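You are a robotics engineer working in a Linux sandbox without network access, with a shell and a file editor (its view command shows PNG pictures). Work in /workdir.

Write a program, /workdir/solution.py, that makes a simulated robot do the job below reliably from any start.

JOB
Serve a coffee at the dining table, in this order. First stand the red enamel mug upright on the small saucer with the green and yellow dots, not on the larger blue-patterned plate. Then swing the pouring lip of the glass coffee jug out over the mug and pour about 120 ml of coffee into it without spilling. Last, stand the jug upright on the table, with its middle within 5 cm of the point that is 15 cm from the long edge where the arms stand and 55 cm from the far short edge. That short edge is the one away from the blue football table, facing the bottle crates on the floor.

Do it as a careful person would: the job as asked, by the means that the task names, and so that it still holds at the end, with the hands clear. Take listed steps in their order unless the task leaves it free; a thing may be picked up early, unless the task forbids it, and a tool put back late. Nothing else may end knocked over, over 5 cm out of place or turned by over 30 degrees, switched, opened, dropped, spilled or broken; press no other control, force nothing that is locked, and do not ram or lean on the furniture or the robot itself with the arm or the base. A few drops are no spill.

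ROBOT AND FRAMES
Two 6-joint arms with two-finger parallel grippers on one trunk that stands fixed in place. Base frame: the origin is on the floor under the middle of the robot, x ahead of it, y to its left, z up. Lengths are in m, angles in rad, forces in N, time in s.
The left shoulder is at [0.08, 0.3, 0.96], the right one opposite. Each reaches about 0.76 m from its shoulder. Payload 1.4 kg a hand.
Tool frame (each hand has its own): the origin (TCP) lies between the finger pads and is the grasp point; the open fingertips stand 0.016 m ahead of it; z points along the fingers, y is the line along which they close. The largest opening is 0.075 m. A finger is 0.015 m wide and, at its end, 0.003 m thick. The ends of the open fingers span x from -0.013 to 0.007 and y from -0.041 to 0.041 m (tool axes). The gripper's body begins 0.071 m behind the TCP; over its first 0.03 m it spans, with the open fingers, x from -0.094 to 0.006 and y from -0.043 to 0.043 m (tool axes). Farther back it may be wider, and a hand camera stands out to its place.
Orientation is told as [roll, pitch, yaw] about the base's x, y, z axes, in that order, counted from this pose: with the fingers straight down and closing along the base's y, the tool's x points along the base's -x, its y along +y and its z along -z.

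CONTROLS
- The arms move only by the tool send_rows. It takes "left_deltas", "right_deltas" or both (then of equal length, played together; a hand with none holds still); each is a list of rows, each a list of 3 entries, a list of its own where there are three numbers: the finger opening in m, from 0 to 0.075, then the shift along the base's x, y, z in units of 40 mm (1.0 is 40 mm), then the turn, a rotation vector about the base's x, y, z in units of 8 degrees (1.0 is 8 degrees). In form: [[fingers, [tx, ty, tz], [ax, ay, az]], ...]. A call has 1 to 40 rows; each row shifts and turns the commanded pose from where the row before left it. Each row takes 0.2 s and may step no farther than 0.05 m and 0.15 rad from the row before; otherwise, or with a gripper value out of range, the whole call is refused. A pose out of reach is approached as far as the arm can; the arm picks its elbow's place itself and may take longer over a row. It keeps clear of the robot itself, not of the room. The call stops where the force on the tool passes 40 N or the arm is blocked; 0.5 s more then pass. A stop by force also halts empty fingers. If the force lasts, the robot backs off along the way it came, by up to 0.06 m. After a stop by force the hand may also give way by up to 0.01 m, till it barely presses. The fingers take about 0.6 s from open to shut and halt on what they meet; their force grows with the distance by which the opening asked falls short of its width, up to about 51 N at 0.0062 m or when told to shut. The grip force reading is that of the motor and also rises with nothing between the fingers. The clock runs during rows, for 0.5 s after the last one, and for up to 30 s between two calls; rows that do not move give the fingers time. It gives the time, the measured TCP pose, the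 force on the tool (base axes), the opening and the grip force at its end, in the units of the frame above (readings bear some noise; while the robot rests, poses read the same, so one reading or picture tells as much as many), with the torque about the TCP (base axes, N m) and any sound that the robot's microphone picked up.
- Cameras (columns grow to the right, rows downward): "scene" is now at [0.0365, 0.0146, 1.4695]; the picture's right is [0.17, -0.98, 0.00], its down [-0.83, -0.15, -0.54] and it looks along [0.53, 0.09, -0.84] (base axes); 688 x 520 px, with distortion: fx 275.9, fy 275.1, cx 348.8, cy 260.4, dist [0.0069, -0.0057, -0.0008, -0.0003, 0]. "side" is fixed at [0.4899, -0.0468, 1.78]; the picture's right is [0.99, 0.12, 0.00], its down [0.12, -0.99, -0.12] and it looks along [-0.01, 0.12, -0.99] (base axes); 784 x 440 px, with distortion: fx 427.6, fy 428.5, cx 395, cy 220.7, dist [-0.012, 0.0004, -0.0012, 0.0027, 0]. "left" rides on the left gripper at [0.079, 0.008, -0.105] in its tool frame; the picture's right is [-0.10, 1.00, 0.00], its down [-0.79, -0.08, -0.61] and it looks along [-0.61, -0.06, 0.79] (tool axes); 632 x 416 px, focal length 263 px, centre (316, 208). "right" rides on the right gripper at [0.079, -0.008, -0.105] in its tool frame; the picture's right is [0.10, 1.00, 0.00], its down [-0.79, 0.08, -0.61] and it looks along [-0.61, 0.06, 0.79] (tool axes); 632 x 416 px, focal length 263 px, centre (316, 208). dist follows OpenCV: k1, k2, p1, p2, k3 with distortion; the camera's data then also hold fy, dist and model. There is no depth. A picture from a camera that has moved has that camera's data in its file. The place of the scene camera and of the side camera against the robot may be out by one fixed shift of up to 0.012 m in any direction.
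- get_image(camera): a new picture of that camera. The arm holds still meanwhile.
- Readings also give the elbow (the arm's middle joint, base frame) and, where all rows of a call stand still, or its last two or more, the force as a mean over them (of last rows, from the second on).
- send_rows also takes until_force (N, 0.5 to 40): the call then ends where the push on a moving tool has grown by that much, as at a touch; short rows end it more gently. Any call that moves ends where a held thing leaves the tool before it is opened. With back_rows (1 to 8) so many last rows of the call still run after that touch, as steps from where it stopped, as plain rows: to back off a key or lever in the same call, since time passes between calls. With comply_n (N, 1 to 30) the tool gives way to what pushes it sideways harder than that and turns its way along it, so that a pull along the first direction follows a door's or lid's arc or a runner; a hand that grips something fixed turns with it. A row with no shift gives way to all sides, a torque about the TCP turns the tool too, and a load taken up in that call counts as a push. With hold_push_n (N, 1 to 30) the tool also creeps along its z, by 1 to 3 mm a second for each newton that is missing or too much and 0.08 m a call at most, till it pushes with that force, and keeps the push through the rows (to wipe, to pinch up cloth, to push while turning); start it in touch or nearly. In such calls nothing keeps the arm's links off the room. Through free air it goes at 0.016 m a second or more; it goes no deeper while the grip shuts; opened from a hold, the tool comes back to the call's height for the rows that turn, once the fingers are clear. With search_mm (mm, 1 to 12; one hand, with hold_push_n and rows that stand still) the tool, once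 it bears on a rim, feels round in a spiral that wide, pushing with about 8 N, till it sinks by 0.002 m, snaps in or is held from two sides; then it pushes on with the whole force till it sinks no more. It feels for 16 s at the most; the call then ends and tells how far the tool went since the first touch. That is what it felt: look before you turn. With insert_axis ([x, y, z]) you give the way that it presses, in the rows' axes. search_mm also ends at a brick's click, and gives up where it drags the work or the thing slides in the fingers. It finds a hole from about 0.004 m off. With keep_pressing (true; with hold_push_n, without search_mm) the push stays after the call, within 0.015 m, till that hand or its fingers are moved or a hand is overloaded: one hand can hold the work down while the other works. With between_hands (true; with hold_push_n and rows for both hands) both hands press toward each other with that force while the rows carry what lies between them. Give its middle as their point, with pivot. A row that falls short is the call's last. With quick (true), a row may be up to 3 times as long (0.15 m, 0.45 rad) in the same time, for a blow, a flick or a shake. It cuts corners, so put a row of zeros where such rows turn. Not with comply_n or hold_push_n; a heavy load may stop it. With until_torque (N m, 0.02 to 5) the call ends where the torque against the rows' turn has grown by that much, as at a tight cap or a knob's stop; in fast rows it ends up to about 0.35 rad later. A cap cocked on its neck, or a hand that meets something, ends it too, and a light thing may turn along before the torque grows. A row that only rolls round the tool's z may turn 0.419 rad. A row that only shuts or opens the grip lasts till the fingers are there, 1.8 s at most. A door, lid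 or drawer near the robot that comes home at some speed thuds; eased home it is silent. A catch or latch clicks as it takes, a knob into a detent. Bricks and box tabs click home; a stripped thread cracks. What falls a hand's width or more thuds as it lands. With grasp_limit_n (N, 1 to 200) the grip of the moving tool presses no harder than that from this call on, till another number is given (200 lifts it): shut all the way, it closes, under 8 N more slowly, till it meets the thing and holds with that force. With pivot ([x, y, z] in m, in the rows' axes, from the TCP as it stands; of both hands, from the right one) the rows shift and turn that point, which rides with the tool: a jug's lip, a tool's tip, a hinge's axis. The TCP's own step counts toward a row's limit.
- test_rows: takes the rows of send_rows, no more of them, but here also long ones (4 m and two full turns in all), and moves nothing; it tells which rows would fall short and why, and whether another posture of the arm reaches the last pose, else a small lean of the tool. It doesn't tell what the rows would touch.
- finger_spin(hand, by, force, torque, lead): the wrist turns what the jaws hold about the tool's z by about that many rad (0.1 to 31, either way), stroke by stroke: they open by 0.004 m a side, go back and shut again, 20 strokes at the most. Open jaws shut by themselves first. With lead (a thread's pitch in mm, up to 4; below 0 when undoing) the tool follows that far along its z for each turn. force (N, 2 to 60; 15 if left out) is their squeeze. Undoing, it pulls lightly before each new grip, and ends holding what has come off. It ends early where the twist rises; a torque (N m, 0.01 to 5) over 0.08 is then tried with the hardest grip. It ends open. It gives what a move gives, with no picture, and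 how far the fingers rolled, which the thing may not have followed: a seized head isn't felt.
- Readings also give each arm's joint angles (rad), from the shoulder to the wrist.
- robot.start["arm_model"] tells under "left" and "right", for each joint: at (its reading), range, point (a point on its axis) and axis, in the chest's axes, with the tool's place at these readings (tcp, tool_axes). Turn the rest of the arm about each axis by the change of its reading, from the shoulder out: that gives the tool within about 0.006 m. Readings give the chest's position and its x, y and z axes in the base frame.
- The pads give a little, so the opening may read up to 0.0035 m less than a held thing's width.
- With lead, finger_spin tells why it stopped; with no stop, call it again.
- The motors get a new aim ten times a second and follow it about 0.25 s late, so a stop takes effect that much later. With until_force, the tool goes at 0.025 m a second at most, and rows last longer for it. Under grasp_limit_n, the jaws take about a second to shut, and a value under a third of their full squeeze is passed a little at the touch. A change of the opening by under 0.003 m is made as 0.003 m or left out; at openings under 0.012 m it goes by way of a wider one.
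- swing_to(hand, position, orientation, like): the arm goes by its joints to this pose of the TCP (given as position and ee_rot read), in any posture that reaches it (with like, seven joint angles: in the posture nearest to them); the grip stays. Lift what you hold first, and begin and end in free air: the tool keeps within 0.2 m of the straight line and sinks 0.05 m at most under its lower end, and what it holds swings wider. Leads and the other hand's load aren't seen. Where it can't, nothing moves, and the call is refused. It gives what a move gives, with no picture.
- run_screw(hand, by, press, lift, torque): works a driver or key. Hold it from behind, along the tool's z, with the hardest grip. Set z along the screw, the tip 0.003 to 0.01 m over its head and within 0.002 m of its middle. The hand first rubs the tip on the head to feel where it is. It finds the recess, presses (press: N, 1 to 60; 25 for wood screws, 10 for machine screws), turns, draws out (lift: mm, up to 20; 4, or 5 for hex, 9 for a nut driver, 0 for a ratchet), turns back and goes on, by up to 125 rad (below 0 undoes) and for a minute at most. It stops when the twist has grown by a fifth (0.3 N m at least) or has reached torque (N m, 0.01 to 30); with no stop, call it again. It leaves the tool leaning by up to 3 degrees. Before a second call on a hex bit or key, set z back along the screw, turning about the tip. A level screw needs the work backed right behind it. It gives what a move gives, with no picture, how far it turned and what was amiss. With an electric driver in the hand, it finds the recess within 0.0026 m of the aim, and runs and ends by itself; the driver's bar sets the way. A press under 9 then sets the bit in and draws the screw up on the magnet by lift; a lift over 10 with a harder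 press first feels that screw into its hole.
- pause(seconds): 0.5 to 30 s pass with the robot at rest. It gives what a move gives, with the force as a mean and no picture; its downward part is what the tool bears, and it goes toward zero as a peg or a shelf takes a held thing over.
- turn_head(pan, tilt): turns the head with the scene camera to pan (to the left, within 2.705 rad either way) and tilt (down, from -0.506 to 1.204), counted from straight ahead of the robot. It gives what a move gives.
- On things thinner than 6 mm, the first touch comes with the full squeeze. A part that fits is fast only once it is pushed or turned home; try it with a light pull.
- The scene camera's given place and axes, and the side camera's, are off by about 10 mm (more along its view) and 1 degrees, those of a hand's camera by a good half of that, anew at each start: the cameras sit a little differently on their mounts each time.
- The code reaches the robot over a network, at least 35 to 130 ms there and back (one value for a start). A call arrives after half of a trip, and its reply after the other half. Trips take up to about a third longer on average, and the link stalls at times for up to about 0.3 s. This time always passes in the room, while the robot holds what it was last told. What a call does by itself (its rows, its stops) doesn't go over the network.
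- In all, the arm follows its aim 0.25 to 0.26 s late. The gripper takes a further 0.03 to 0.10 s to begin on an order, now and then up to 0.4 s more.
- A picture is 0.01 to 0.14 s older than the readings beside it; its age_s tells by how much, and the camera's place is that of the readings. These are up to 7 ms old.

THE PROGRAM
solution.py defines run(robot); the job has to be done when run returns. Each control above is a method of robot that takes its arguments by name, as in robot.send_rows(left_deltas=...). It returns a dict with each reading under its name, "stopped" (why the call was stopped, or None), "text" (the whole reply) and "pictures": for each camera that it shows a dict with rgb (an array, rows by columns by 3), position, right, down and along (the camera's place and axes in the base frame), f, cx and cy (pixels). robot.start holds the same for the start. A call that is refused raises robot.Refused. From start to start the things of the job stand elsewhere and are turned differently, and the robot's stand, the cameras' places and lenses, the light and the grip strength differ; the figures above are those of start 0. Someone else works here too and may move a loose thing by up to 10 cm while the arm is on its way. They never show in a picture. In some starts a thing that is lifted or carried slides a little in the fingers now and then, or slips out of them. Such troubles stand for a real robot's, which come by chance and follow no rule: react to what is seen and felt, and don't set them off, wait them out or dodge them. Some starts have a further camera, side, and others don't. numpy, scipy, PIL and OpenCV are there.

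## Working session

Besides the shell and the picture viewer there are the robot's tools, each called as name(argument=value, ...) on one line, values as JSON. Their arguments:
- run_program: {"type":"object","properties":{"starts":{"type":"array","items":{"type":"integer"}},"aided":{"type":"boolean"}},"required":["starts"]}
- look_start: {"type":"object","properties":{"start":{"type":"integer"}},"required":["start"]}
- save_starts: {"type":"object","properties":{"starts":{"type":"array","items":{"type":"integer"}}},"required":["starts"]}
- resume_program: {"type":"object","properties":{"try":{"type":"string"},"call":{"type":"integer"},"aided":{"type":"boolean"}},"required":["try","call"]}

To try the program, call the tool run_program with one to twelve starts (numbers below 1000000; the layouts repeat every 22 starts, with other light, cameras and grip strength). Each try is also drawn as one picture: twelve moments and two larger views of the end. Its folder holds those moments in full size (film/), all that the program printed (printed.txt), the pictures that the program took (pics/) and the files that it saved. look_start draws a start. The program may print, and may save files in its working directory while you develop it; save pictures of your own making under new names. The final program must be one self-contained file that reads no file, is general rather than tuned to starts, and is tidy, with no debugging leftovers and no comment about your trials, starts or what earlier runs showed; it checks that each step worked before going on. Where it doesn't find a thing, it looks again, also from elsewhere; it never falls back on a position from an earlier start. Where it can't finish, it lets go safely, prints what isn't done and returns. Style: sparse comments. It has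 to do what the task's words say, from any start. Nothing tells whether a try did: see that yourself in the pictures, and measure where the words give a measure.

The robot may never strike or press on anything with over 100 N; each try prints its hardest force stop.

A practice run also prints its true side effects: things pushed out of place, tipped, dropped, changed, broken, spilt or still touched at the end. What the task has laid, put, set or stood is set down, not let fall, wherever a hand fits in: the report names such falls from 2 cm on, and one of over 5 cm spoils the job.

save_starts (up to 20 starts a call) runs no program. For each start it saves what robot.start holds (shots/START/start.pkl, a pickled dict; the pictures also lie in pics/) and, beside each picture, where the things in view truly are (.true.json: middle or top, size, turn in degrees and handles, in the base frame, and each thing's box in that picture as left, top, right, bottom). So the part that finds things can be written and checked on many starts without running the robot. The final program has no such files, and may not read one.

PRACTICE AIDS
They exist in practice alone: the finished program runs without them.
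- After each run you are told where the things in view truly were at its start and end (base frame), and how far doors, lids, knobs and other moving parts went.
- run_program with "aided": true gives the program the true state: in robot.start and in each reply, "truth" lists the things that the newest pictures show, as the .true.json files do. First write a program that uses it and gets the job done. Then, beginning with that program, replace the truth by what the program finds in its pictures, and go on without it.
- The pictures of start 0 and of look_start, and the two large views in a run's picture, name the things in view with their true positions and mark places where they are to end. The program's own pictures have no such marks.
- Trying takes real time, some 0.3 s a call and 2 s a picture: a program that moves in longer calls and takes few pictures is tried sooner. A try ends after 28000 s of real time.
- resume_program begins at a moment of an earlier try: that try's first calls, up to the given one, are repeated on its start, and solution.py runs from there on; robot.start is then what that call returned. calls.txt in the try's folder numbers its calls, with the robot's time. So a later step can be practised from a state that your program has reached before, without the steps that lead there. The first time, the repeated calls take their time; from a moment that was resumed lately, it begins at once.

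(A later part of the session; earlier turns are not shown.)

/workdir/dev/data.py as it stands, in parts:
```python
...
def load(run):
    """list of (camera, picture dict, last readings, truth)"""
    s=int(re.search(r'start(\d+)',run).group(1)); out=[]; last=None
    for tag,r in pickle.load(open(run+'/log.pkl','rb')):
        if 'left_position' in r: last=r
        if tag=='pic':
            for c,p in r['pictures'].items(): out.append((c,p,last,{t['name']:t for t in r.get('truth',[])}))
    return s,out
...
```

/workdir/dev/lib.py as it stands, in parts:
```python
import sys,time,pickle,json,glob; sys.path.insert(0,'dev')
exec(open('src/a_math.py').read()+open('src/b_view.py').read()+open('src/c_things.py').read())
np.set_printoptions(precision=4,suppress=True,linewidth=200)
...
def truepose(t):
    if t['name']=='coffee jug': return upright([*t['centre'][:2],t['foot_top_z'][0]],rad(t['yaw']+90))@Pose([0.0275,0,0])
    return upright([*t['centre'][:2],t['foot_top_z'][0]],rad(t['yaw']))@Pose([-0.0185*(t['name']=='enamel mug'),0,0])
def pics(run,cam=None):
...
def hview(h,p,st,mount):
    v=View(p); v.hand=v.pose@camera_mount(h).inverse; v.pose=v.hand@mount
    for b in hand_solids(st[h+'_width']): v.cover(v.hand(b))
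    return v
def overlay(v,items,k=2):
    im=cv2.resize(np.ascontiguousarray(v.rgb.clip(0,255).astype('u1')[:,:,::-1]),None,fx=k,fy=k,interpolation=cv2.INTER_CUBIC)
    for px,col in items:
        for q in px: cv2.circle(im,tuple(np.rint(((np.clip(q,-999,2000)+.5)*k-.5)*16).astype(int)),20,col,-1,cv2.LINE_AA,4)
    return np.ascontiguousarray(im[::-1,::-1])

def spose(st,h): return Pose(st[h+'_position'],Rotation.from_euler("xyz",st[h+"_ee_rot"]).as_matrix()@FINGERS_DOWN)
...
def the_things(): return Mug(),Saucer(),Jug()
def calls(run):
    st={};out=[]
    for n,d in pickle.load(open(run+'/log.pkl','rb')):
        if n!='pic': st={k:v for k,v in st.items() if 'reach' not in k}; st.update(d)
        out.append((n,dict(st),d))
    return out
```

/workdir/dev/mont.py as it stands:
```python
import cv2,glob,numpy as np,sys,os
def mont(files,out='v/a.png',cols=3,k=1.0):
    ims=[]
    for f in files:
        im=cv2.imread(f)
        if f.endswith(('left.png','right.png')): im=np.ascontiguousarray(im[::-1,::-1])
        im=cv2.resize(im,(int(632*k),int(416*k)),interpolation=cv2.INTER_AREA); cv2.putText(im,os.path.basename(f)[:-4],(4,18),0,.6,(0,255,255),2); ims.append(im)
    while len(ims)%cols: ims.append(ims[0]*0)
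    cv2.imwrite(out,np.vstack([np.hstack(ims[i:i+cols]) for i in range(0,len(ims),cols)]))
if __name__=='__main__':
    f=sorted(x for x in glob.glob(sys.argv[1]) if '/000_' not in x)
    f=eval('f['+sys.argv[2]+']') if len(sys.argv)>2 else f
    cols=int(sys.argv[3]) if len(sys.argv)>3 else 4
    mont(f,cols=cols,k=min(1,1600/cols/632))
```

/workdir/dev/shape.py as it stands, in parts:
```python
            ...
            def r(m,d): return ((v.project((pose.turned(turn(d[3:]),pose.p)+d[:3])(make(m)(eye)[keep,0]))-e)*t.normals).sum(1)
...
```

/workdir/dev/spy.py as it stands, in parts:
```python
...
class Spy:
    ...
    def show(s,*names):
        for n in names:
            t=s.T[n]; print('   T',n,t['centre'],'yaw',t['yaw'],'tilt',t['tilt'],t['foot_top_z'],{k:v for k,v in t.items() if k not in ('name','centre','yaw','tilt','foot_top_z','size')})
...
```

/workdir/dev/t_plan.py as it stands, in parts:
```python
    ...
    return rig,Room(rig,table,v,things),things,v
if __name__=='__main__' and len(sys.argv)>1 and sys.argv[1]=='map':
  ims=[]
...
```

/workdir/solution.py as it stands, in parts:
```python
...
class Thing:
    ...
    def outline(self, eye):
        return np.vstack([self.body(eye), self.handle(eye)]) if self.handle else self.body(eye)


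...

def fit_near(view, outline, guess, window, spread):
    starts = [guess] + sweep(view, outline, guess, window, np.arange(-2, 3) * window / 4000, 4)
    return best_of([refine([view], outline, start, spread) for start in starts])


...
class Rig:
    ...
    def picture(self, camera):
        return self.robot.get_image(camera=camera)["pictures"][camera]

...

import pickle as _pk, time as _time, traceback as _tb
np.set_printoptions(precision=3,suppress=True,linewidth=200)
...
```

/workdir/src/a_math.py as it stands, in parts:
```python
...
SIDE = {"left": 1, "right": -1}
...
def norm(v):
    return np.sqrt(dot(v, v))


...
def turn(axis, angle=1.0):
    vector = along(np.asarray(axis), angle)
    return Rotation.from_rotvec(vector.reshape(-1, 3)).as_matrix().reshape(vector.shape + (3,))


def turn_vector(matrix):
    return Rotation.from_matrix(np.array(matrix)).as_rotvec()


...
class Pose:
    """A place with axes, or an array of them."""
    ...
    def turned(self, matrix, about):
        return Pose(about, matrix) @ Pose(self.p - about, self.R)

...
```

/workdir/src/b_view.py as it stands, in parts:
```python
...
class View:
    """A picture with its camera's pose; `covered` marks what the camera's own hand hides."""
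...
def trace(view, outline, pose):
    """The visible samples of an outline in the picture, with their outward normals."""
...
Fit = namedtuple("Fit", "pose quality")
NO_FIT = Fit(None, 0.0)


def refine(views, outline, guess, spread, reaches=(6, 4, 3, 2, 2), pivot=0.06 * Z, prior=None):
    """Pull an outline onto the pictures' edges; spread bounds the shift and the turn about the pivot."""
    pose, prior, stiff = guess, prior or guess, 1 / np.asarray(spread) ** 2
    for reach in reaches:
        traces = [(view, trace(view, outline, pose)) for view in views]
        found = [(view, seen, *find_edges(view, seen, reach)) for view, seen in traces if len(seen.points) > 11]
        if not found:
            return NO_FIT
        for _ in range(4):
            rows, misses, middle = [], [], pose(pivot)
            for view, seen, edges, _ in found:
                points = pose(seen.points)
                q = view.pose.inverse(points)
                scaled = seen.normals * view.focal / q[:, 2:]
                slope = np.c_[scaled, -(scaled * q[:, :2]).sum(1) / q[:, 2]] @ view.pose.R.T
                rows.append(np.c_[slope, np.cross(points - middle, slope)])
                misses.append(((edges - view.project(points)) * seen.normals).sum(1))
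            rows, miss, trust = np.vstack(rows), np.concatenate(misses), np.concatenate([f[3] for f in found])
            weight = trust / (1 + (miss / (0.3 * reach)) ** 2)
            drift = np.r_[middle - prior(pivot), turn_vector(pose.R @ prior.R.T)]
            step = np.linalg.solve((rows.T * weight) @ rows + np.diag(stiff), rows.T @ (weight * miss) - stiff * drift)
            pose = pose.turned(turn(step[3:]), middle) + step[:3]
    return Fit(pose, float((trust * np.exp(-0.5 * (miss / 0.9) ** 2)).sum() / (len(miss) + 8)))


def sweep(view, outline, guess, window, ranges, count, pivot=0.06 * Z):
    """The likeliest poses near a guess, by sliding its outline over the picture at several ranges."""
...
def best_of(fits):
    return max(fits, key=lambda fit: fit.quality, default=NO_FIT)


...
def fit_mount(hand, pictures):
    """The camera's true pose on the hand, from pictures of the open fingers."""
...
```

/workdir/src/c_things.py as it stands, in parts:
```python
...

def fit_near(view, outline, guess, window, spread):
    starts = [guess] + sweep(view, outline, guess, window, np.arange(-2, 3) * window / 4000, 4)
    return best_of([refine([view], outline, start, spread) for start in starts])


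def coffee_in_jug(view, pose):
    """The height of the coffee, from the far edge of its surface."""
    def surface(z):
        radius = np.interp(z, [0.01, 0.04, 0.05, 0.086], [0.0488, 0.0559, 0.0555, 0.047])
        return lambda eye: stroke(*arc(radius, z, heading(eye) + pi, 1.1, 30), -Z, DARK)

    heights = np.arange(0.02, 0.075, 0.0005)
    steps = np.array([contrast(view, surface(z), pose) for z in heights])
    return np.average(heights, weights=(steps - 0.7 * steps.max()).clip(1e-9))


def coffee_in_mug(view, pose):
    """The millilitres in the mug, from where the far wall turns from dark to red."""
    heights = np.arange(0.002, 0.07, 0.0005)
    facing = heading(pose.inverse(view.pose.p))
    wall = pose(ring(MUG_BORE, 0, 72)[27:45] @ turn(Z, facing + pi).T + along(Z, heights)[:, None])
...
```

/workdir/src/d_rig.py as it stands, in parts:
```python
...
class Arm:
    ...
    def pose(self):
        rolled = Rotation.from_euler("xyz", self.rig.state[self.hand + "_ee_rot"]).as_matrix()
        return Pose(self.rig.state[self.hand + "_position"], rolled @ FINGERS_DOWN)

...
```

View /workdir/v/a.png

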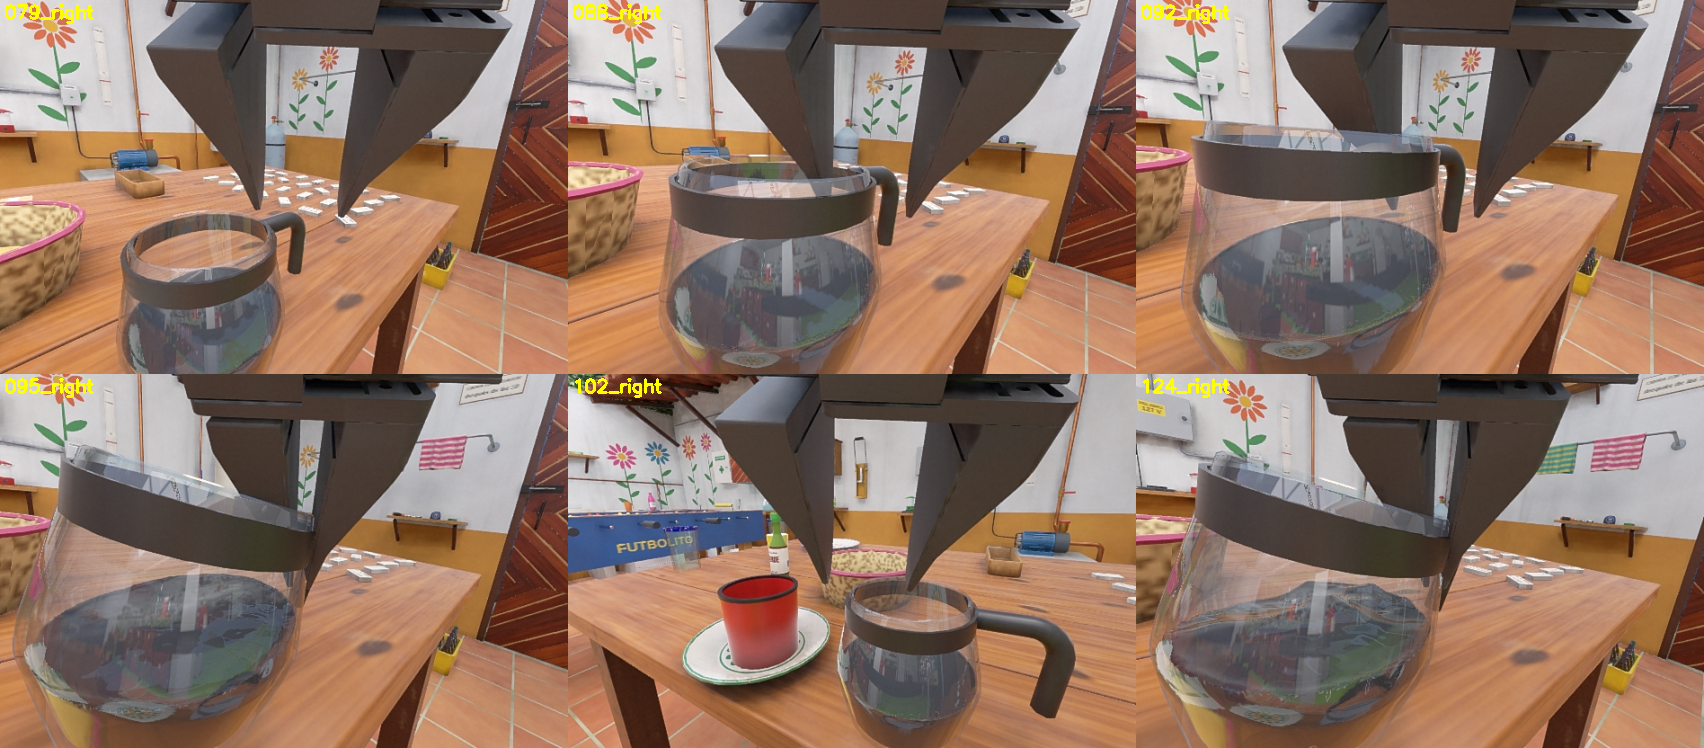

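```bash
cd /workdir && cat > /tmp/t1.py <<'E'
exec(open('dev/lib.py').read())
HS=[0.04]*3+[0.08]*3
for run in ['runs/024_start1','runs/024_start3','runs/024_start4']:
  P=pics(run)
  M={h:fit_mount(h,[p for c,p,st,T in P if c==h][:2]).pose for h in SIDE}
  prev=None
  for c,p,st,T in P:
    if c=='scene' or 'coffee jug' not in T: continue
    t=T['coffee jug']; v=hview(c,p,st,M[c]); j=truepose(t)
    if norm(v.hand.p-j(0.09*Z))<0.08 and st[c+'_width']<0.02:
        print(run,c,'w',st[c+'_width'],'true tilt',t['tilt'],'F',st[c+'_contact_force'], 'tool y z',v.hand.R[2,1].round(3))
E
python3 /tmp/t1.py; sed -n '/plan right/,$p' runs/024_start0/printed.txt | head -70
```

```text
runs/024_start1 right w 0.0063 true tilt 11 F [-2.3, -2.1, 1.5] tool y z -0.046
runs/024_start1 right w 0.0059 true tilt 12 F [-2.1, -0.8, 1.9] tool y z -0.043
runs/024_start1 right w 0.0059 true tilt 11 F [-2.9, -1.5, 1.2] tool y z -0.053
runs/024_start1 right w 0.0063 true tilt 10 F [-3.1, -2.6, 1.2] tool y z -0.051
runs/024_start3 right w 0.0059 true tilt 12 F [-0.3, 1.4, 2.3] tool y z -0.045
runs/024_start3 right w 0.007 true tilt 10 F [-1.1, -0.8, 2.3] tool y z -0.051
runs/024_start3 right w 0.0059 true tilt 12 F [-1.1, 0.2, 2.6] tool y z -0.047
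runs/024_start3 right w 0.0059 true tilt 12 F [-0.6, 1.3, 2.8] tool y z -0.046
runs/024_start3 right w 0.0059 true tilt 12 F [-2.0, -0.3, 0.1] tool y z -0.046
runs/024_start3 right w 0.0067 true tilt 10 F [-1.3, -0.4, 1.7] tool y z -0.055
runs/024_start4 right w 0.0074 true tilt 8 F [-1.0, 0.4, 1.3] tool y z 0.038
runs/024_start4 right w 0.0066 true tilt 10 F [-6.1, -2.4, 0.5] tool y z 0.052
runs/024_start4 right w 0.0078 true tilt 7 F [-5.8, -1.5, 1.7] tool y z 0.015
runs/024_start4 right w 0.0059 true tilt 10 F [2.2, 0.2, 2.3] tool y z 0.004
runs/024_start4 right w 0.007 true tilt 9 F [-3.5, -0.8, 2.1] tool y z 0.0
runs/024_start4 right w 0.0059 true tilt 11 F [-1.0, -0.1, 1.8] tool y z -0.001
[46 68s] plan right cost 0.7 az 72 dip 14
[48 74s]   see jug q0.65 [-23  12  10] y-1 t2.5
[52 78s]   see jug q0.57 [ 0 -2 -1] y0 t2.9
[55 81s]   see jug q0.54 [ 0  1 -1] y0 t2.8
[57 82s]   see jug q0.51 [ 0  1 -1] y0 t2.8
[59 84s]   see jug q0.43 [ 0 -2 -2] y0 t0.8
[59 84s] took jug right w 0.0158 off [-3  1 -2] [-0. -5. -0.]
[60 90s] carried right w 0.0158 err [ 1  0 -6] [0. 1. 0.] gap 63 F [2.3, 0.1, -10.0]
[62 94s] in hand w 0.0158 [ 3 -9  1] [ -0.   2. -17.]
[63 94s]   see mug q0.69 [-10  13  -6] y2 t1.8
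[63 94s]   ml 0.0
[64 94s] in hand w 0.0158 [0 0 0] [-0. -0. -0.]
[67 108s] carried right w 0.0158 err [-2  1  1] [-0.  1.  0.] gap 2 F [-2.0, 0.0, 1.9]
the jug is not to be seen over the mug
[71 116s] survey mug(0.522 0.025 0.768 y30 t0) saucer(0.514 0.029 0.760 y0 t0) jug(0.746 -0.131 0.760 y67 t0) goal [ 0.754 -0.142] onset 50.6
[71 116s] plan right cost 0.7 az 72 dip 14
[73 123s]   see jug q0.63 [-12  10   9] y2 t1.7
[77 127s]   see jug q0.56 [ 0 -1  0] y0 t2.1
[80 130s]   see jug q0.51 [ 0  1 -1] y0 t2.2
[84 133s]   see jug q0.49 [0 1 0] y0 t2.0
[86 135s]   see jug q0.47 [ 0  0 -2] y1 t0.7
[86 135s] took jug right w 0.0167 off [-5  1 -2] [-0. -5. -1.]
[87 142s] carried right w 0.0165 err [ 1 -1 -5] [0. 1. 0.] gap 67 F [0.9, -0.6, -9.4]
[89 145s] in hand w 0.0164 [ 2 -8  1] [  0.  -1. -16.]
[90 145s]   see mug q0.68 [-10  13  -7] y2 t1.8
[90 145s]   ml 0.0
[91 145s] in hand w 0.0164 [ 2 -8  1] [  0.  -1. -16.]
[94 160s] carried right w 0.0164 err [-1  1  3] [0. 1. 0.] gap 3 F [-6.3, -0.9, 2.5]
the jug is not to be seen over the mug
[98 170s] survey mug(0.524 0.025 0.768 y30 t0) saucer(0.514 0.029 0.760 y0 t0) jug(0.785 -0.140 0.760 y54 t0) goal [ 0.754 -0.142] onset 50.6
[98 170s] plan right cost 0.8 az 60 dip 7
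[100 176s]   see jug q0.56 [-14  11  10] y-1 t2.6
[103 179s]   see jug q0.57 [-1  0 -1] y0 t2.7
[107 183s]   see jug q0.55 [ 1 -2  0] y0 t2.6
[111 187s]   see jug q0.48 [ 1  0 -2] y0 t0.9
[113 189s]   see jug q0.45 [-1  0  2] y1 t1.9
[113 189s] took jug right w 0.0162 off [ 0 -1 -1] [ 0. -3. -1.]
[114 196s] carried right w 0.0161 err [ 1  0 -7] [-0.  1.  1.] gap 53 F [0.5, -0.6, -9.0]
[116 200s] in hand w 0.0161 [1 0 0] [ 0. -0. -0.]
[117 200s]   see mug q0.60 [-13   9  -5] y2 t1.1
[117 200s]   ml 0.0
[118 200s] in hand w 0.0161 [1 0 0] [-0. -0.  0.]
[121 215s] carried right w 0.0159 err [0 0 1] [ 0.  0. -0.] gap 1 F [-1.9, -0.6, 2.7]
the jug is not to be seen over the mug
[125 224s] survey mug(0.524 0.025 0.768 y30 t0) saucer(0.514 0.029 0.760 y0 t0) jug(0.764 -0.131 0.760 y60 t0) goal [ 0.754 -0.142] onset 50.6
[125 224s] plan right cost 0.8 az 60 dip 7
[127 231s]   see jug q0.51 [-18  14  10] y1 t3.3
[131 235s]   see jug q0.55 [ 1 -2 -1] y-2 t2.8
[135 239s]   see jug q0.53 [ 0 -2  0] y0 t2.4
[138 241s]   see jug q0.50 [ 0  1 -2] y0 t0.8
[140 243s]   see jug q0.46 [-1  0  1] y0 t1.5
[140 243s] took jug right w 0.0159 off [-1  1 -1] [ 0. -3. -1.]
[141 250s] carried right w 0.0159 err [ 0 -1 -7] [-0.  1.  0.] gap 52 F [0.2, -0.6, -9.8]
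[143 255s] in hand w 0.0159 [ 1 -8  0] [ -0.  -0. -15.]
[144 255s]   see mug q0.62 [-13   9  -5] y2 t1.2
[144 255s]   ml 0.0
[145 255s] in hand w 0.0159 [ 1 -8  1] [ -0.  -0. -15.]
[148 270s] carried right w 0.0159 err [-2  0  2] [ 0.  1. -0.] gap 3 F [-8.1, -3.2, 1.5]
the jug is not to be seen over the mug
[152 280s] survey mug(0.523 0.025 0.768 y30 t0) saucer(0.514 0.029 0.760 y0 t0) jug(0.784 -0.148 0.760 y45 t0) goal [ 0.754 -0.142] onset 50.6
[152 280s] plan right cost 0.7 az 72 dip 14
[154 286s]   see jug q0.63 [-16  13  10] y0 t2.4
[157 289s]   see jug q0.55 [-1 -2  0] y-1 t2.6
[160 292s]   see jug q0.54 [ 0  1 -1] y0 t2.6
[164 295s]   see jug q0.55 [0 2 0] y0 t2.5
[166 297s]   see jug q0.46 [0 1 0] y2 t1.8
[166 297s] took jug right w 0.0166 off [-2 -2 -2] [ 1. -3. -2.]
[167 304s] carried right w 0.0164 err [ 0 -2 -5] [0. 1. 0.] gap 65 F [-0.2, -0.5, -10.6]
[169 308s] in hand w 0.0164 [-1  0 -1] [ 0. -3. -0.]
[170 308s]   see mug q0.69 [-11  13  -7] y2 t1.8
```

```bash
cd /workdir && ls runs | tail -15; python3 - <<'E'
import sys; sys.path.insert(0,'dev')
from mont import mont
import pickle,glob
p='runs/024_start0/pics/'
L=[e for e in pickle.load(open('runs/024_start0/log.pkl','rb')) if e[0]!='note']
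fs=sorted(x for x in glob.glob(p+'*.png') if '/000_' not in x)
idx=[i for i,e in enumerate(L) if e[0]=='pic']
m=dict(zip(idx,fs))
mont([m[i] for i in (57,59,62,63,116,117)],cols=3,k=0.9)
E
```

```text
015_start4
016_start1
017_start1
018_start1
019_start1
020_start1
021_start1
022_start1
023_start19
024_start0
024_start1
024_start11
024_start20
024_start3
024_start4
```

View /workdir/v/a.png

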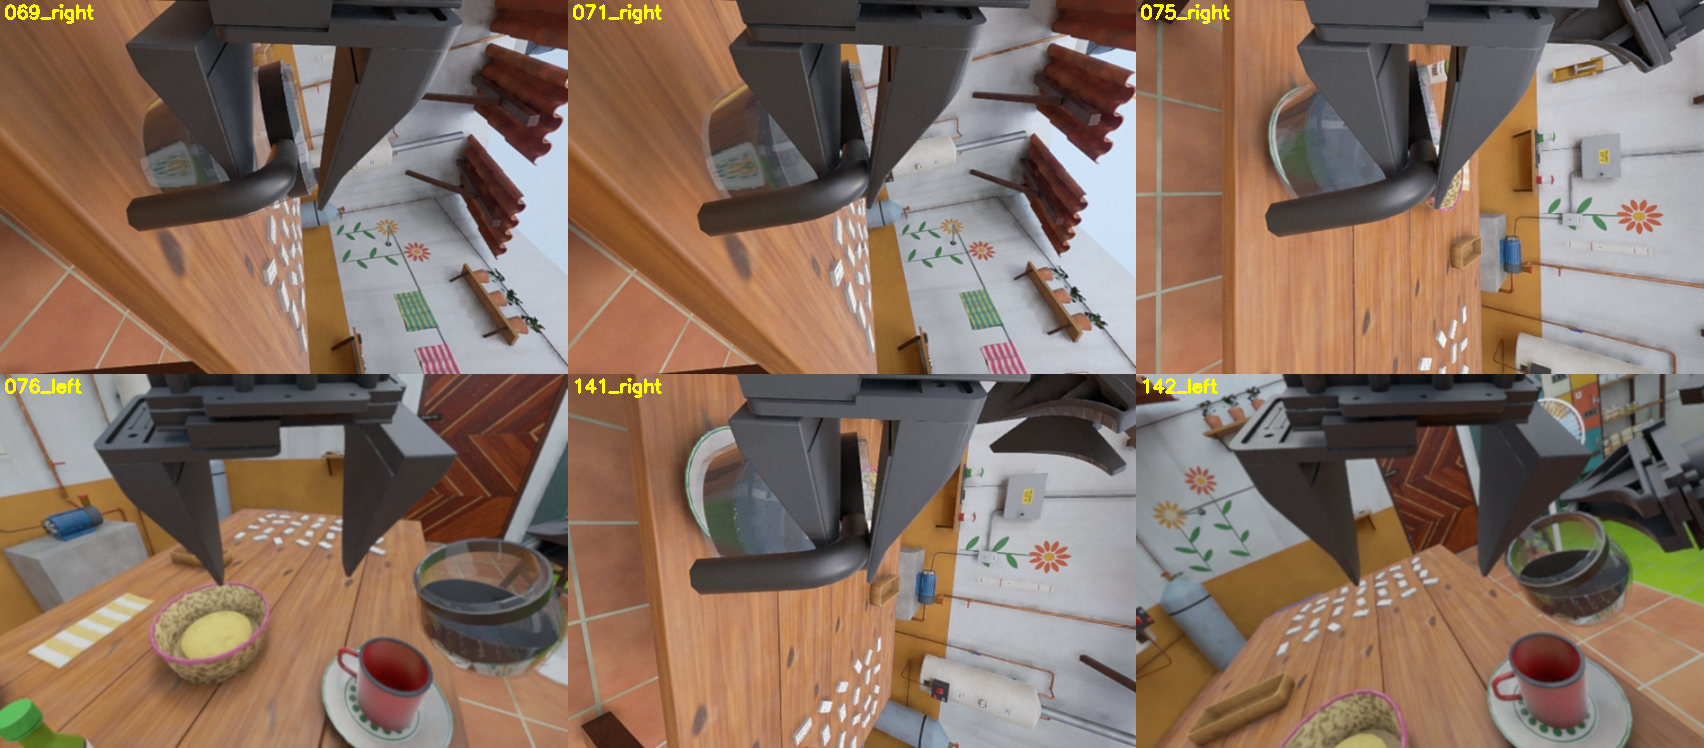

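```bash
cd /workdir && cat > dev/replay.py <<'E'
# replays a logged run through a given solution file and records every fit_near call
import pickle,sys,io,contextlib,numpy as np
class End(BaseException): pass
class Robot:
    class Refused(Exception): pass
    def __init__(s,run):
        s.L=[e for e in pickle.load(open(run+'/log.pkl','rb')) if e[0]!='note']; s.start=s.L[0][1]; s.i=0; s.T={}
    def __getattr__(s,n):
        def g(**k):
            s.i+=1
            if s.i>=len(s.L) or s.L[s.i][0]!=('pic' if n=='get_image' else n): raise End()
            for t in s.L[s.i][1].get('truth') or []: s.T[t['name']]=t
            return s.L[s.i][1]
        return g
def replay(run,src):
    G={}; exec(src,G); r=Robot(run); out=[]; f=G['fit_near']
    def fit_near(view,outline,guess,window,spread):
        x=f(view,outline,guess,window,spread); who=sys._getframe(1).f_code.co_name
        if who.startswith('<'): who=sys._getframe(2).f_code.co_name
        if who=='see': who=sys._getframe(2).f_code.co_name
        if who!='spot':
            v=lambda p:p and (p.p.copy(),p.R.copy())
            out.append(dict(run=run,call=r.i,who=who,thing=outline.__self__.name,pic=list(r.L[r.i][1]['pictures'].items())[0],pose=v(view.pose),hand=v(view.hand),covered=view.covered.copy(),guess=v(guess),window=window,fit=v(x.pose),q=x.quality,T=dict(r.T)))
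        return x
    G['fit_near']=fit_near
    try:
        with contextlib.redirect_stdout(io.StringIO()): G['run'](r)
    except End: pass
    print(run,r.i,len(r.L),len(out)); return out
if __name__=='__main__':
    s=open('solution.py').read(); s=s[:s.index('import pickle as _pk')]
    for run in sys.argv[1:]: pickle.dump(replay(run,s),open(run+'/fits.pkl','wb'))
E
cp solution.py old/sol024.py; (python3 dev/replay.py runs/024_start0 runs/024_start1 runs/024_start3 & python3 dev/replay.py runs/024_start4 runs/024_start11 runs/024_start20; wait)
```

```text
runs/024_start0 223 224 133
runs/024_start1 146 147 38
runs/024_start3 152 153 42
runs/024_start4 165 166 43
runs/024_start11 143 144 36
runs/024_start20 133 134 37
```

```bash
cd /workdir && cat > dev/fits.py <<'E'
exec(open('dev/lib.py').read())
HS=[0.04]*3+[0.08]*3
TH={t.name:t for t in the_things()}
def load(run): 
    out=[]
    for f in pickle.load(open(run+'/fits.pkl','rb')):
        f=type('F',(),f); v=View(f.pic[1]); v.pose=Pose(*f.pose); v.hand=Pose(*f.hand); v.covered=f.covered; f.v=v
        f.g=Pose(*f.guess); f.f=f.fit and Pose(*f.fit); f.t=TH[f.thing]; out.append(f)
    return out
def tile(f,poses,label='',k=2,size=400):
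    cols=[(255,128,0),(0,255,0),(0,0,255),(0,255,255)]
    items=[(trace(f.v,f.t.outline,p).pixels,c) for p,c in zip(poses,cols) if p]
    im=overlay(f.v,items,k); c=np.vstack([i[0] for i in items]).mean(0)*k; c=np.array(im.shape[1::-1])-c
    x,y=np.clip(c-size/2,0,np.array(im.shape[1::-1])-size).astype(int); im=im[y:y+size,x:x+size].copy()
    cv2.putText(im,f'{f.run[-7:]} {f.call} {label}',(4,16),0,.5,(0,255,255),2); return im
def sheet(ims,cols=4,out='v/a.png'):
    ims=list(ims)
    while len(ims)%cols: ims.append(ims[0]*0)
    cv2.imwrite(out,np.vstack([np.hstack(ims[i:i+cols]) for i in range(0,len(ims),cols)]))
E
cat > /tmp/t2.py <<'E'
exec(open('dev/fits.py').read())
F=[f for f in load('runs/024_start0') if f.who=='see_lip']
for f in F: print(f.call,f.q, f.T['coffee jug']['tilt'],np.degrees(f.g.tilt))
G=[f for s in (1,3,4,11,20) for f in load(f'runs/024_start{s}') if f.who=='take' and f.window==80 and f.q<0.42]
print([(f.run,f.call,f.thing,round(f.q,2)) for f in G])
sheet([tile(f,[f.g,f.f],'q%.2f'%f.q) for f in F[:4]]+[tile(f,[f.g,f.f],'q%.2f'%f.q,1.5) for f in G[:8]])
E
python3 /tmp/t2.py
```

```text
63 0.18595348874250092 26 24.012460784954957
90 0.15718576497387265 28 26.17377894500513
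117 0.25292090677769985 28 24.267137888620393
144 0.2474239206279009 28 24.729219125254772
170 0.5183654709621537 27 25.839897156926604
172 0.5222735262329208 39 38.585032734835984
174 0.4747015733157594 40 39.07453392882198
176 0.47030471001775187 40 39.26501410132782
178 0.47670980447570843 44 43.82131254728582
180 0.4374241193347251 45 44.64884301404672
182 0.422889455419298 45 43.953967607327165
184 0.4470970239061942 45 43.931989030119205
186 0.4489571229946834 45 44.425185417918314
213 0.28795738686975153 28 25.39528262774543
215 0.2981436718076125 46 44.052941296003546
217 0.25239644622774254 46 44.30431102205969
[('runs/024_start1', 85, 'jug', 0.27), ('runs/024_start1', 145, 'jug', 0.34), ('runs/024_start11', 13, 'mug', 0.29), ('runs/024_start20', 95, 'jug', 0.38)]
```

View /workdir/v/a.png

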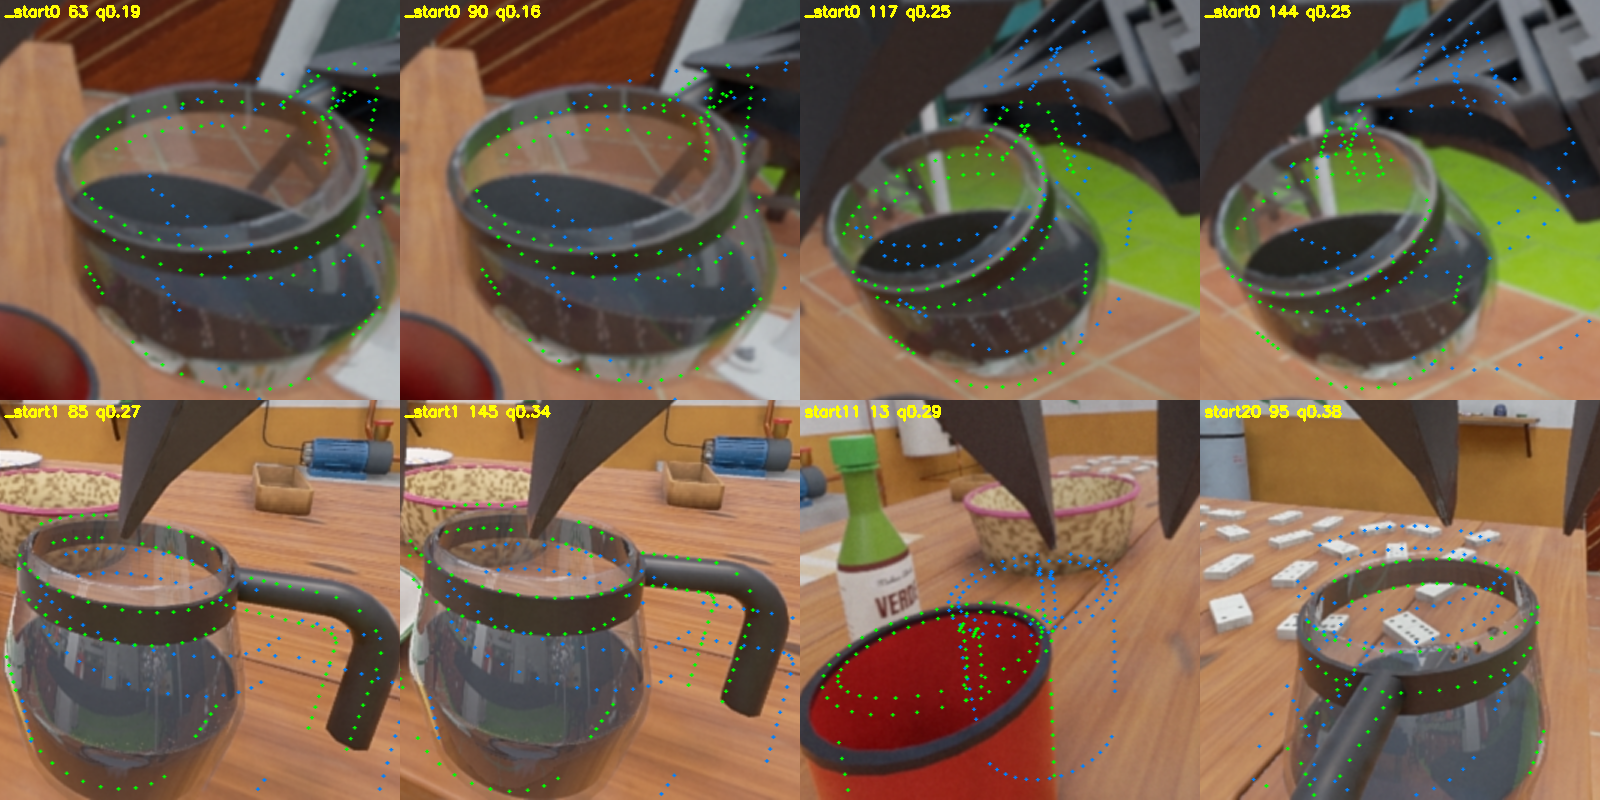

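```bash
cd /workdir && sed -n '/^\[169 /,/^\[190 /p' runs/024_start0/printed.txt; cat > /tmp/t3.py <<'E'
exec(open('dev/lib.py').read())
C=[c for c in calls('runs/024_start0') if c[0]!='note']
prev=None
for i in range(166,188):
    n,st,d=C[i]
    if n=='send_rows' and 'right_deltas' in d['args']:
        R=d['args']['right_deltas']; p=spose(st,'right')
        sh=sum(np.array(r[1]) for r in R)*40; tw=sum(np.array(r[2]) for r in R)*8
        if prev: print(i,len(R),'cmd',sh.round(1),tw.round(1),'got',((p.p-prev.p)*1000).round(1),np.degrees(turn_vector(p.R@prev.R.T)).round(1),np.round(st['right_joint angles'],3))
        prev=p
E
python3 /tmp/t3.py
```

```text
[169 308s] in hand w 0.0164 [-1  0 -1] [ 0. -3. -0.]
[170 308s]   see mug q0.69 [-11  13  -7] y2 t1.8
[170 308s]   ml 0.0
[170 308s]   lip q0.52 [ -7   0 118] felt tilt 25.8 true [ -5  -1 114] tilt 27
[172 311s]   see mug q0.69 [0 0 0] y0 t1.9
[172 311s]   ml 0.0
[172 311s]   lip q0.52 [  2 -13  92] felt tilt 38.6 true [  0 -10  92] tilt 39
[174 312s]   see mug q0.69 [0 0 0] y0 t1.9
[174 312s]   ml 0.0
[174 312s]   lip q0.47 [-2 -6 85] felt tilt 39.1 true [-4 -3 85] tilt 40
[174 312s] dose 70 onset 50.6 w 0.0164 gap 44
[176 317s]   see mug q0.69 [0 0 0] y0 t1.9
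[176 317s]   ml 78.9
[176 317s]   lip q0.47 [-1 -2 82] felt tilt 39.3 true [-1  1 82] tilt 40
[178 319s]   see mug q0.69 [0 0 0] y0 t1.8
[178 319s]   ml 76.3
[178 319s]   lip q0.48 [ -4 -12  75] felt tilt 43.8 true [-6 -8 76] tilt 44
[180 320s]   see mug q0.69 [0 0 0] y0 t1.8
[180 320s]   ml 77.4
[180 320s]   lip q0.44 [ -2 -13  65] felt tilt 44.6 true [-3 -7 67] tilt 45
[182 322s]   see mug q0.69 [0 0 0] y0 t1.8
[182 322s]   ml 77.7
[182 322s]   lip q0.42 [-1 -2 77] felt tilt 44.0 true [-2  0 75] tilt 45
[184 323s]   see mug q0.69 [0 0 0] y0 t1.9
[184 323s]   ml 76.5
[184 323s]   lip q0.45 [-3 -3 72] felt tilt 43.9 true [-4 -2 70] tilt 45
[186 324s]   see mug q0.69 [0 0 0] y0 t1.8
[186 324s]   ml 75.6
[186 324s]   lip q0.45 [ -2 -10  65] felt tilt 44.4 true [-3 -6 65] tilt 45
[188 326s] in hand w 0.0164 [ 3 -2 -1] [ 0. -2.  0.]
[191 340s] carried right w 0.0164 err [-3 -2  0] [-0.  1.  0.] gap 3 F [-5.0, -0.2, 2.9]
the lip does not come over the mug
[195 349s] survey mug(0.529 0.026 0.768 y30 t0) saucer(0.514 0.029 0.760 y0 t0) jug(0.751 -0.124 0.760 y69 t0) goal [ 0.754 -0.142] onset 56.4
[195 349s] plan right cost 0.9 az 60 dip 7
[197 356s]   see jug q0.58 [-11  10   9] y2 t2.1
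[200 359s]   see jug q0.51 [-1  0  0] y0 t2.6
[204 363s]   see jug q0.51 [ 0  1 -2] y0 t0.3
[207 366s]   see jug q0.45 [ 2 -1 -1] y-1 t1.6
[209 368s]   see jug q0.47 [-3 -1  4] y2 t1.0
[209 368s] took jug right w 0.0156 off [ 1 -2 -1] [ 0. -3. -0.]
[210 375s] carried right w 0.0155 err [ 0 -1 -1] [ 0. -0.  0.] gap 52 F [2.0, 0.3, -8.7]
[212 379s] in hand w 0.0155 [ 1 -8  0] [  0.  -0. -15.]
[213 379s]   see mug q0.58 [-18   9  -5] y2 t1.2
[213 379s]   ml 76.6
[213 379s]   lip q0.29 [  3 -40  91] felt tilt 25.4 true [  6   3 118] tilt 28
[215 383s]   see mug q0.58 [0 0 0] y0 t1.1
[215 383s]   ml 76.0
[215 383s]   lip q0.30 [-12 -18  77] felt tilt 44.1 true [ -1  29 104] tilt 46
[217 385s]   see mug q0.57 [ 1  0 -1] y0 t1.3
[217 385s]   ml 78.0
[218 385s] in hand w 0.0155 [ -3 -15   0] [ -0.  -0. -29.]
[221 402s] carried right w 0.0155 err [-2 -1  1] [0. 1. 0.] gap 2 F [-6.4, -2.1, 2.8]
the jug is not to be seen over the mug
Not done: the coffee is not poured
Not done: the jug is not in its place
[223 405s] END cpu 27
171 9 cmd [  8.5   4.  -13.4] [-14.5   5.5  -1.9] got [9.2 4.4 2.9] [-12.2   3.3   0.1] [ 0.782  0.232  0.     1.977 -0.003  2.297 -1.564]
173 3 cmd [ -4.1   6.  -10. ] [ 0.   0.2 -0. ] got [-3.2  7.6 -6. ] [-0.5 -0.   0.4] [ 0.801  0.251  0.     1.977 -0.014  2.311 -1.559]
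175 20 cmd [0. 0. 0.] [0. 0. 0.] got [ 0.5  2.1 -2.3] [-0.3 -0.5 -0.8] [ 0.808  0.271  0.     1.969 -0.023  2.334 -1.552]
177 5 cmd [ 0.5  0.7 -3.8] [-6.3  2.4 -0.8] got [-1.9 -1.6  1.3] [-4.2  1.8  0.3] [ 0.813  0.274  0.     1.943  0.052  2.351 -1.587]
179 2 cmd [ 1.7  4.6 -5.4] [ 0.  0. -0.] got [ 1.4  2.3 -7.7] [-0.7  0.6  0.1] [ 0.813  0.298  0.     1.936  0.052  2.351 -1.585]
181 2 cmd [-0.5  4.7  4.6] [ 0.  0. -0.] got [2.  6.6 8.1] [ 0.5 -0.7  0.1] [ 0.822  0.304  0.     1.902  0.065  2.356 -1.585]
183 2 cmd [-1.1 -5.3 -7.2] [-0. -0.  0.] got [-0.6 -3.2 -4.9] [ 0.  -0.  -0.1] [ 0.819  0.302  0.     1.925  0.044  2.356 -1.585]
185 2 cmd [ 0.3 -4.5 -2.3] [-0. -0.  0.] got [-0.5 -4.2 -4.2] [-0.4  0.2 -0.3] [ 0.812  0.302  0.     1.943  0.031  2.356 -1.59 ]
187 2 cmd [-1.3  2.4  5.1] [ 0.  0. -0.] got [-0.7  1.1 -0.2] [-0.1  0.1  0.2] [ 0.815  0.302  0.     1.941  0.035  2.356 -1.588]
```

```bash
cd /workdir && python3 - <<'E'
import re
p='src/c_things.py'; s=open(p).read()
a=s.index('def fit_near'); b=s.index('def coffee_in_jug')
s=s[:a]+'''def fit_near(view, outline, guess, window, spread):
    """The best fit within a window of pixels; the farther it lies from the guess, the more it has to show."""
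    def judged(start):
        fit = refine([view], outline, start, spread, prior=Pose(start.p, guess.R))
        if not fit.pose:
            return fit
        change = np.r_[fit.pose(CENTRE) - guess(CENTRE), turn_vector(fit.pose.R @ guess.R.T)] / spread
        return Fit(fit.pose, fit.quality - min(0.015 * change @ change, 0.12))

    best = best_of(map(judged, [guess, *sweep(view, outline, guess, window, np.arange(-3, 4) * window / 4000, 5)]))
    dice = np.random.default_rng(0)
    for _ in range(30):
        if best.pose and best.quality < 0.6:
            centre, (shift, twist) = best.pose(CENTRE), dice.normal(size=(2, 3))
            nudged = best.pose.turned(turn(twist * spread[3:]), centre) + 0.002 * shift
            best = best_of([best, judged(nudged + 0.04 * dice.normal() * (centre - view.pose.p))])
    return best


'''+s[b:]
open(p,'w').write(s)
p='src/b_view.py'; s=open(p).read()
s=s.replace('pivot=0.06 * Z','pivot=CENTRE').replace('NO_FIT = Fit(None, 0.0)\n','NO_FIT = Fit(None, 0.0)\nCENTRE = 0.06 * Z\n')
open(p,'w').write(s)
E
cat > /tmp/t4.py <<'E'
exec(open('dev/fits.py').read())
FIRST=np.array([0.03]*3+[0.06,0.06,0.12]); AGAIN=np.array([0.006]*3+[0.04]*3)
runs=sys.argv[1].split(','); out=[]
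for s in runs:
  last=None
  for f in load(f'runs/024_start{s}'):
    if f.who=='in_hand':
        if last==f.call: continue
        last=f.call
    t0=time.time()
    o=f.t.body if f.who=='see_lip' else f.t.outline
    r=fit_near(f.v,o,f.g,f.window,FIRST if f.window>30 else AGAIN)
    d=lambda a,b:(np.round((a(CENTRE)-b(CENTRE))*1000),np.round(np.degrees(turn_vector(a.R@b.R.T))))
    if abs(r.quality-f.q)>0.07 or r.quality<0.42 or f.who in('see_lip','in_hand'): print(s,f.call,f.who,f.thing,f.window,'q %.2f -> %.2f'%(f.q,r.quality),*d(r.pose,f.g),'%.1fs'%(time.time()-t0))
E
(python3 /tmp/t4.py 0 > /tmp/o1 & python3 /tmp/t4.py 1,3,4,11,20 > /tmp/o2; wait); cat /tmp/o1 /tmp/o2
```

```text
0 62 in_hand jug 20 q 0.46 -> 0.46 [-2. -1.  3.] [ 2. -1.  1.] 0.4s
0 63 see_lip jug 90 q 0.19 -> 0.60 [ 39.   1. -23.] [-2. -0.  2.] 0.4s
0 64 in_hand jug 20 q 0.46 -> 0.47 [-2. -1.  3.] [ 2. -1.  0.] 0.4s
0 89 in_hand jug 20 q 0.47 -> 0.46 [-2. -2. -0.] [-1. -1.  1.] 0.4s
0 90 see_lip jug 90 q 0.16 -> 0.60 [ 36.   3. -23.] [-1. -0.  2.] 0.3s
0 91 in_hand jug 20 q 0.47 -> 0.47 [-2. -2. -0.] [-1. -1.  1.] 0.4s
0 116 in_hand jug 20 q 0.48 -> 0.48 [-1. -1. -0.] [-0.  0.  0.] 0.4s
0 117 see_lip jug 90 q 0.25 -> 0.56 [ 11.   7. -17.] [-2.  1.  0.] 0.4s
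0 118 in_hand jug 20 q 0.48 -> 0.48 [-1. -1. -0.] [-0.  0.  0.] 0.4s
0 143 in_hand jug 20 q 0.50 -> 0.50 [-1. -0. -1.] [-0.  0. -0.] 0.4s
0 144 see_lip jug 90 q 0.25 -> 0.54 [ 37.  -2. -18.] [-2.  1.  0.] 0.4s
0 145 in_hand jug 20 q 0.49 -> 0.49 [-1. -0. -0.] [-0.  0.  0.] 0.4s
0 169 in_hand jug 20 q 0.49 -> 0.47 [-0. -1. -3.] [-2.  1.  0.] 0.4s
0 170 see_lip jug 90 q 0.52 -> 0.62 [  8.   3. -20.] [-1.  0.  0.] 0.1s
0 172 see_lip jug 25 q 0.52 -> 0.60 [ 4. -5. -3.] [-0. -1.  1.] 0.3s
0 174 see_lip jug 25 q 0.47 -> 0.56 [ 1. -0.  0.] [-1. -1.  1.] 0.3s
0 176 see_lip jug 25 q 0.47 -> 0.59 [-1.  1.  0.] [-1. -1.  1.] 0.3s
0 178 see_lip jug 25 q 0.48 -> 0.57 [ 3. -3.  1.] [-0. -1.  1.] 0.3s
0 180 see_lip jug 25 q 0.44 -> 0.52 [ 1. -0. -0.] [-0. -1.  1.] 0.3s
0 182 see_lip jug 25 q 0.42 -> 0.54 [-3.  6.  4.] [-0.  1. -1.] 0.3s
0 184 see_lip jug 25 q 0.45 -> 0.54 [-3.  4.  2.] [-0.  1. -1.] 0.3s
0 186 see_lip jug 25 q 0.45 -> 0.53 [-2.  3.  1.] [-0.  1. -1.] 0.3s
0 188 in_hand jug 20 q 0.40 -> 0.38 [-3. -4.  1.] [-2.  1. -0.] 0.4s
0 212 in_hand jug 20 q 0.47 -> 0.47 [-0. -1.  0.] [-0. -0. -0.] 0.4s
0 213 see_lip jug 90 q 0.29 -> 0.46 [ 39.   3. -12.] [-5. -2.  7.] 0.3s
0 215 see_lip jug 25 q 0.30 -> 0.33 [ 6.  0. 10.] [ 1.  1. -1.] 0.3s
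0 217 see_lip jug 25 q 0.25 -> 0.25 [ 1.  0. -2.] [-1.  2. -1.] 0.4s
0 218 in_hand jug 20 q 0.44 -> 0.42 [-5. -3.  4.] [0. 0. 0.] 0.4s
1 26 take mug 20 q 0.39 -> 0.42 [-0. -4.  2.] [ 1. -0.  0.] 0.4s
1 48 seat_mug mug 90 q 0.68 -> 0.56 [-0.  2.  2.] [-4. -5. 19.] 0.5s
1 79 take jug 20 q 0.15 -> 0.22 [-4.  2.  3.] [11. -3. -3.] 0.4s
1 85 take jug 80 q 0.27 -> 0.65 [ 9. 15. 11.] [-2. -3.  3.] 0.2s
1 104 take jug 20 q 0.15 -> 0.16 [ 5. -8. -1.] [ 8. -2. -0.] 0.4s
1 121 take jug 20 q 0.21 -> 0.17 [ 1. -4. -1.] [ 0. -3. -0.] 0.4s
1 127 take jug 80 q 0.46 -> 0.69 [12. 15. 11.] [-2. -4.  1.] 0.1s
1 139 take jug 20 q 0.18 -> 0.51 [-4.  0.  7.] [-9. -4. -0.] 0.4s
1 145 take jug 80 q 0.34 -> 0.67 [11. 16. 11.] [-2. -3.  1.] 0.1s
3 13 take mug 80 q 0.71 -> 0.63 [ 46. -44.  -9.] [2. 1. 2.] 0.1s
3 37 seat_mug mug 20 q 0.47 -> 0.35 [-1. 24. -5.] [-1.  1.  1.] 0.4s
3 41 seat_mug mug 20 q 0.48 -> 0.36 [-1. 24.  5.] [-1.  1.  0.] 0.4s
3 61 take jug 20 q 0.24 -> 0.18 [1. 2. 6.] [-1. -3.  1.] 0.4s
3 81 take jug 20 q 0.20 -> 0.18 [2. 1. 2.] [ 0. -1.  0.] 0.4s
3 96 take jug 20 q 0.25 -> 0.21 [ 2. -0.  6.] [-1. -2.  1.] 0.4s
3 114 take jug 20 q 0.26 -> 0.21 [ 5. -1.  3.] [-0. -2.  1.] 0.4s
3 131 take jug 20 q 0.26 -> 0.22 [ 2. -0.  6.] [-2. -2.  1.] 0.4s
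3 150 take jug 20 q 0.21 -> 0.19 [-2. -0.  1.] [ 1. -2.  0.] 0.4s
4 17 take mug 20 q 0.14 -> 0.08 [ 1. -2.  2.] [ 1. -1. -0.] 0.4s
4 69 take jug 20 q 0.16 -> 0.21 [-11.  -4.   1.] [ 8.  2. -7.] 0.4s
4 87 take jug 20 q 0.24 -> 0.17 [-6. -2.  9.] [-1. -3. -0.] 0.4s
4 106 take jug 20 q 0.20 -> 0.32 [-7. -1.  5.] [ 7. -3.  1.] 0.4s
4 126 take jug 20 q 0.25 -> 0.14 [ 1.  1. -3.] [2. 3. 1.] 0.4s
4 144 take jug 20 q 0.21 -> 0.37 [-7. -6.  7.] [ 6. -4.  2.] 0.4s
4 163 take jug 20 q 0.22 -> 0.17 [-1. -1. -5.] [1. 2. 1.] 0.4s
11 13 take mug 80 q 0.29 -> 0.54 [-47.  47.   2.] [ 0. -0.  0.] 0.4s
11 42 seat_mug mug 20 q 0.41 -> 0.39 [0. 1. 7.] [-1.  0.  1.] 0.4s
11 64 take jug 20 q 0.19 -> 0.42 [-0. -6.  6.] [3. 7. 6.] 0.4s
11 74 take jug 20 q 0.54 -> 0.42 [ 9. 18.  2.] [ 0. -1. -5.] 0.4s
11 93 take jug 20 q 0.22 -> 0.14 [-14. -17.  -1.] [-6.  5.  5.] 0.4s
11 113 take jug 20 q 0.25 -> 0.34 [-3. -9.  6.] [ 4.  8. -9.] 0.5s
11 123 take jug 20 q 0.65 -> 0.57 [  9. -14.  -1.] [-0. -0.  6.] 0.4s
11 141 take jug 20 q 0.22 -> 0.43 [-3.  6.  7.] [ 4. -9.  1.] 0.4s
20 27 seat_mug saucer 90 q 0.67 -> 0.59 [-25.  33.   3.] [-1.  6.  0.] 0.3s
20 55 take jug 20 q 0.20 -> 0.12 [ 4. -1. -6.] [ 1.  3. -1.] 0.4s
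20 72 take jug 20 q 0.22 -> 0.46 [-3.  5.  9.] [  1. -11.   6.] 0.4s
20 89 take jug 20 q 0.25 -> 0.21 [ 3. -0.  4.] [ 0. -1.  3.] 0.4s
20 95 take jug 80 q 0.38 -> 0.69 [-21.  28.  -7.] [ 1.  2. -7.] 0.1s
20 106 take jug 20 q 0.67 -> 0.58 [ 1. -2.  1.] [ 0. -0.  6.] 0.4s
20 112 take jug 20 q 0.16 -> 0.15 [-2.  2.  1.] [-1. -1.  2.] 0.4s
20 118 take jug 80 q 0.51 -> 0.73 [-20.  25.  -7.] [1. 2. 0.] 0.1s
20 131 take jug 20 q 0.20 -> 0.19 [ 0. -1. -0.] [-0. -0.  1.] 0.4s
```

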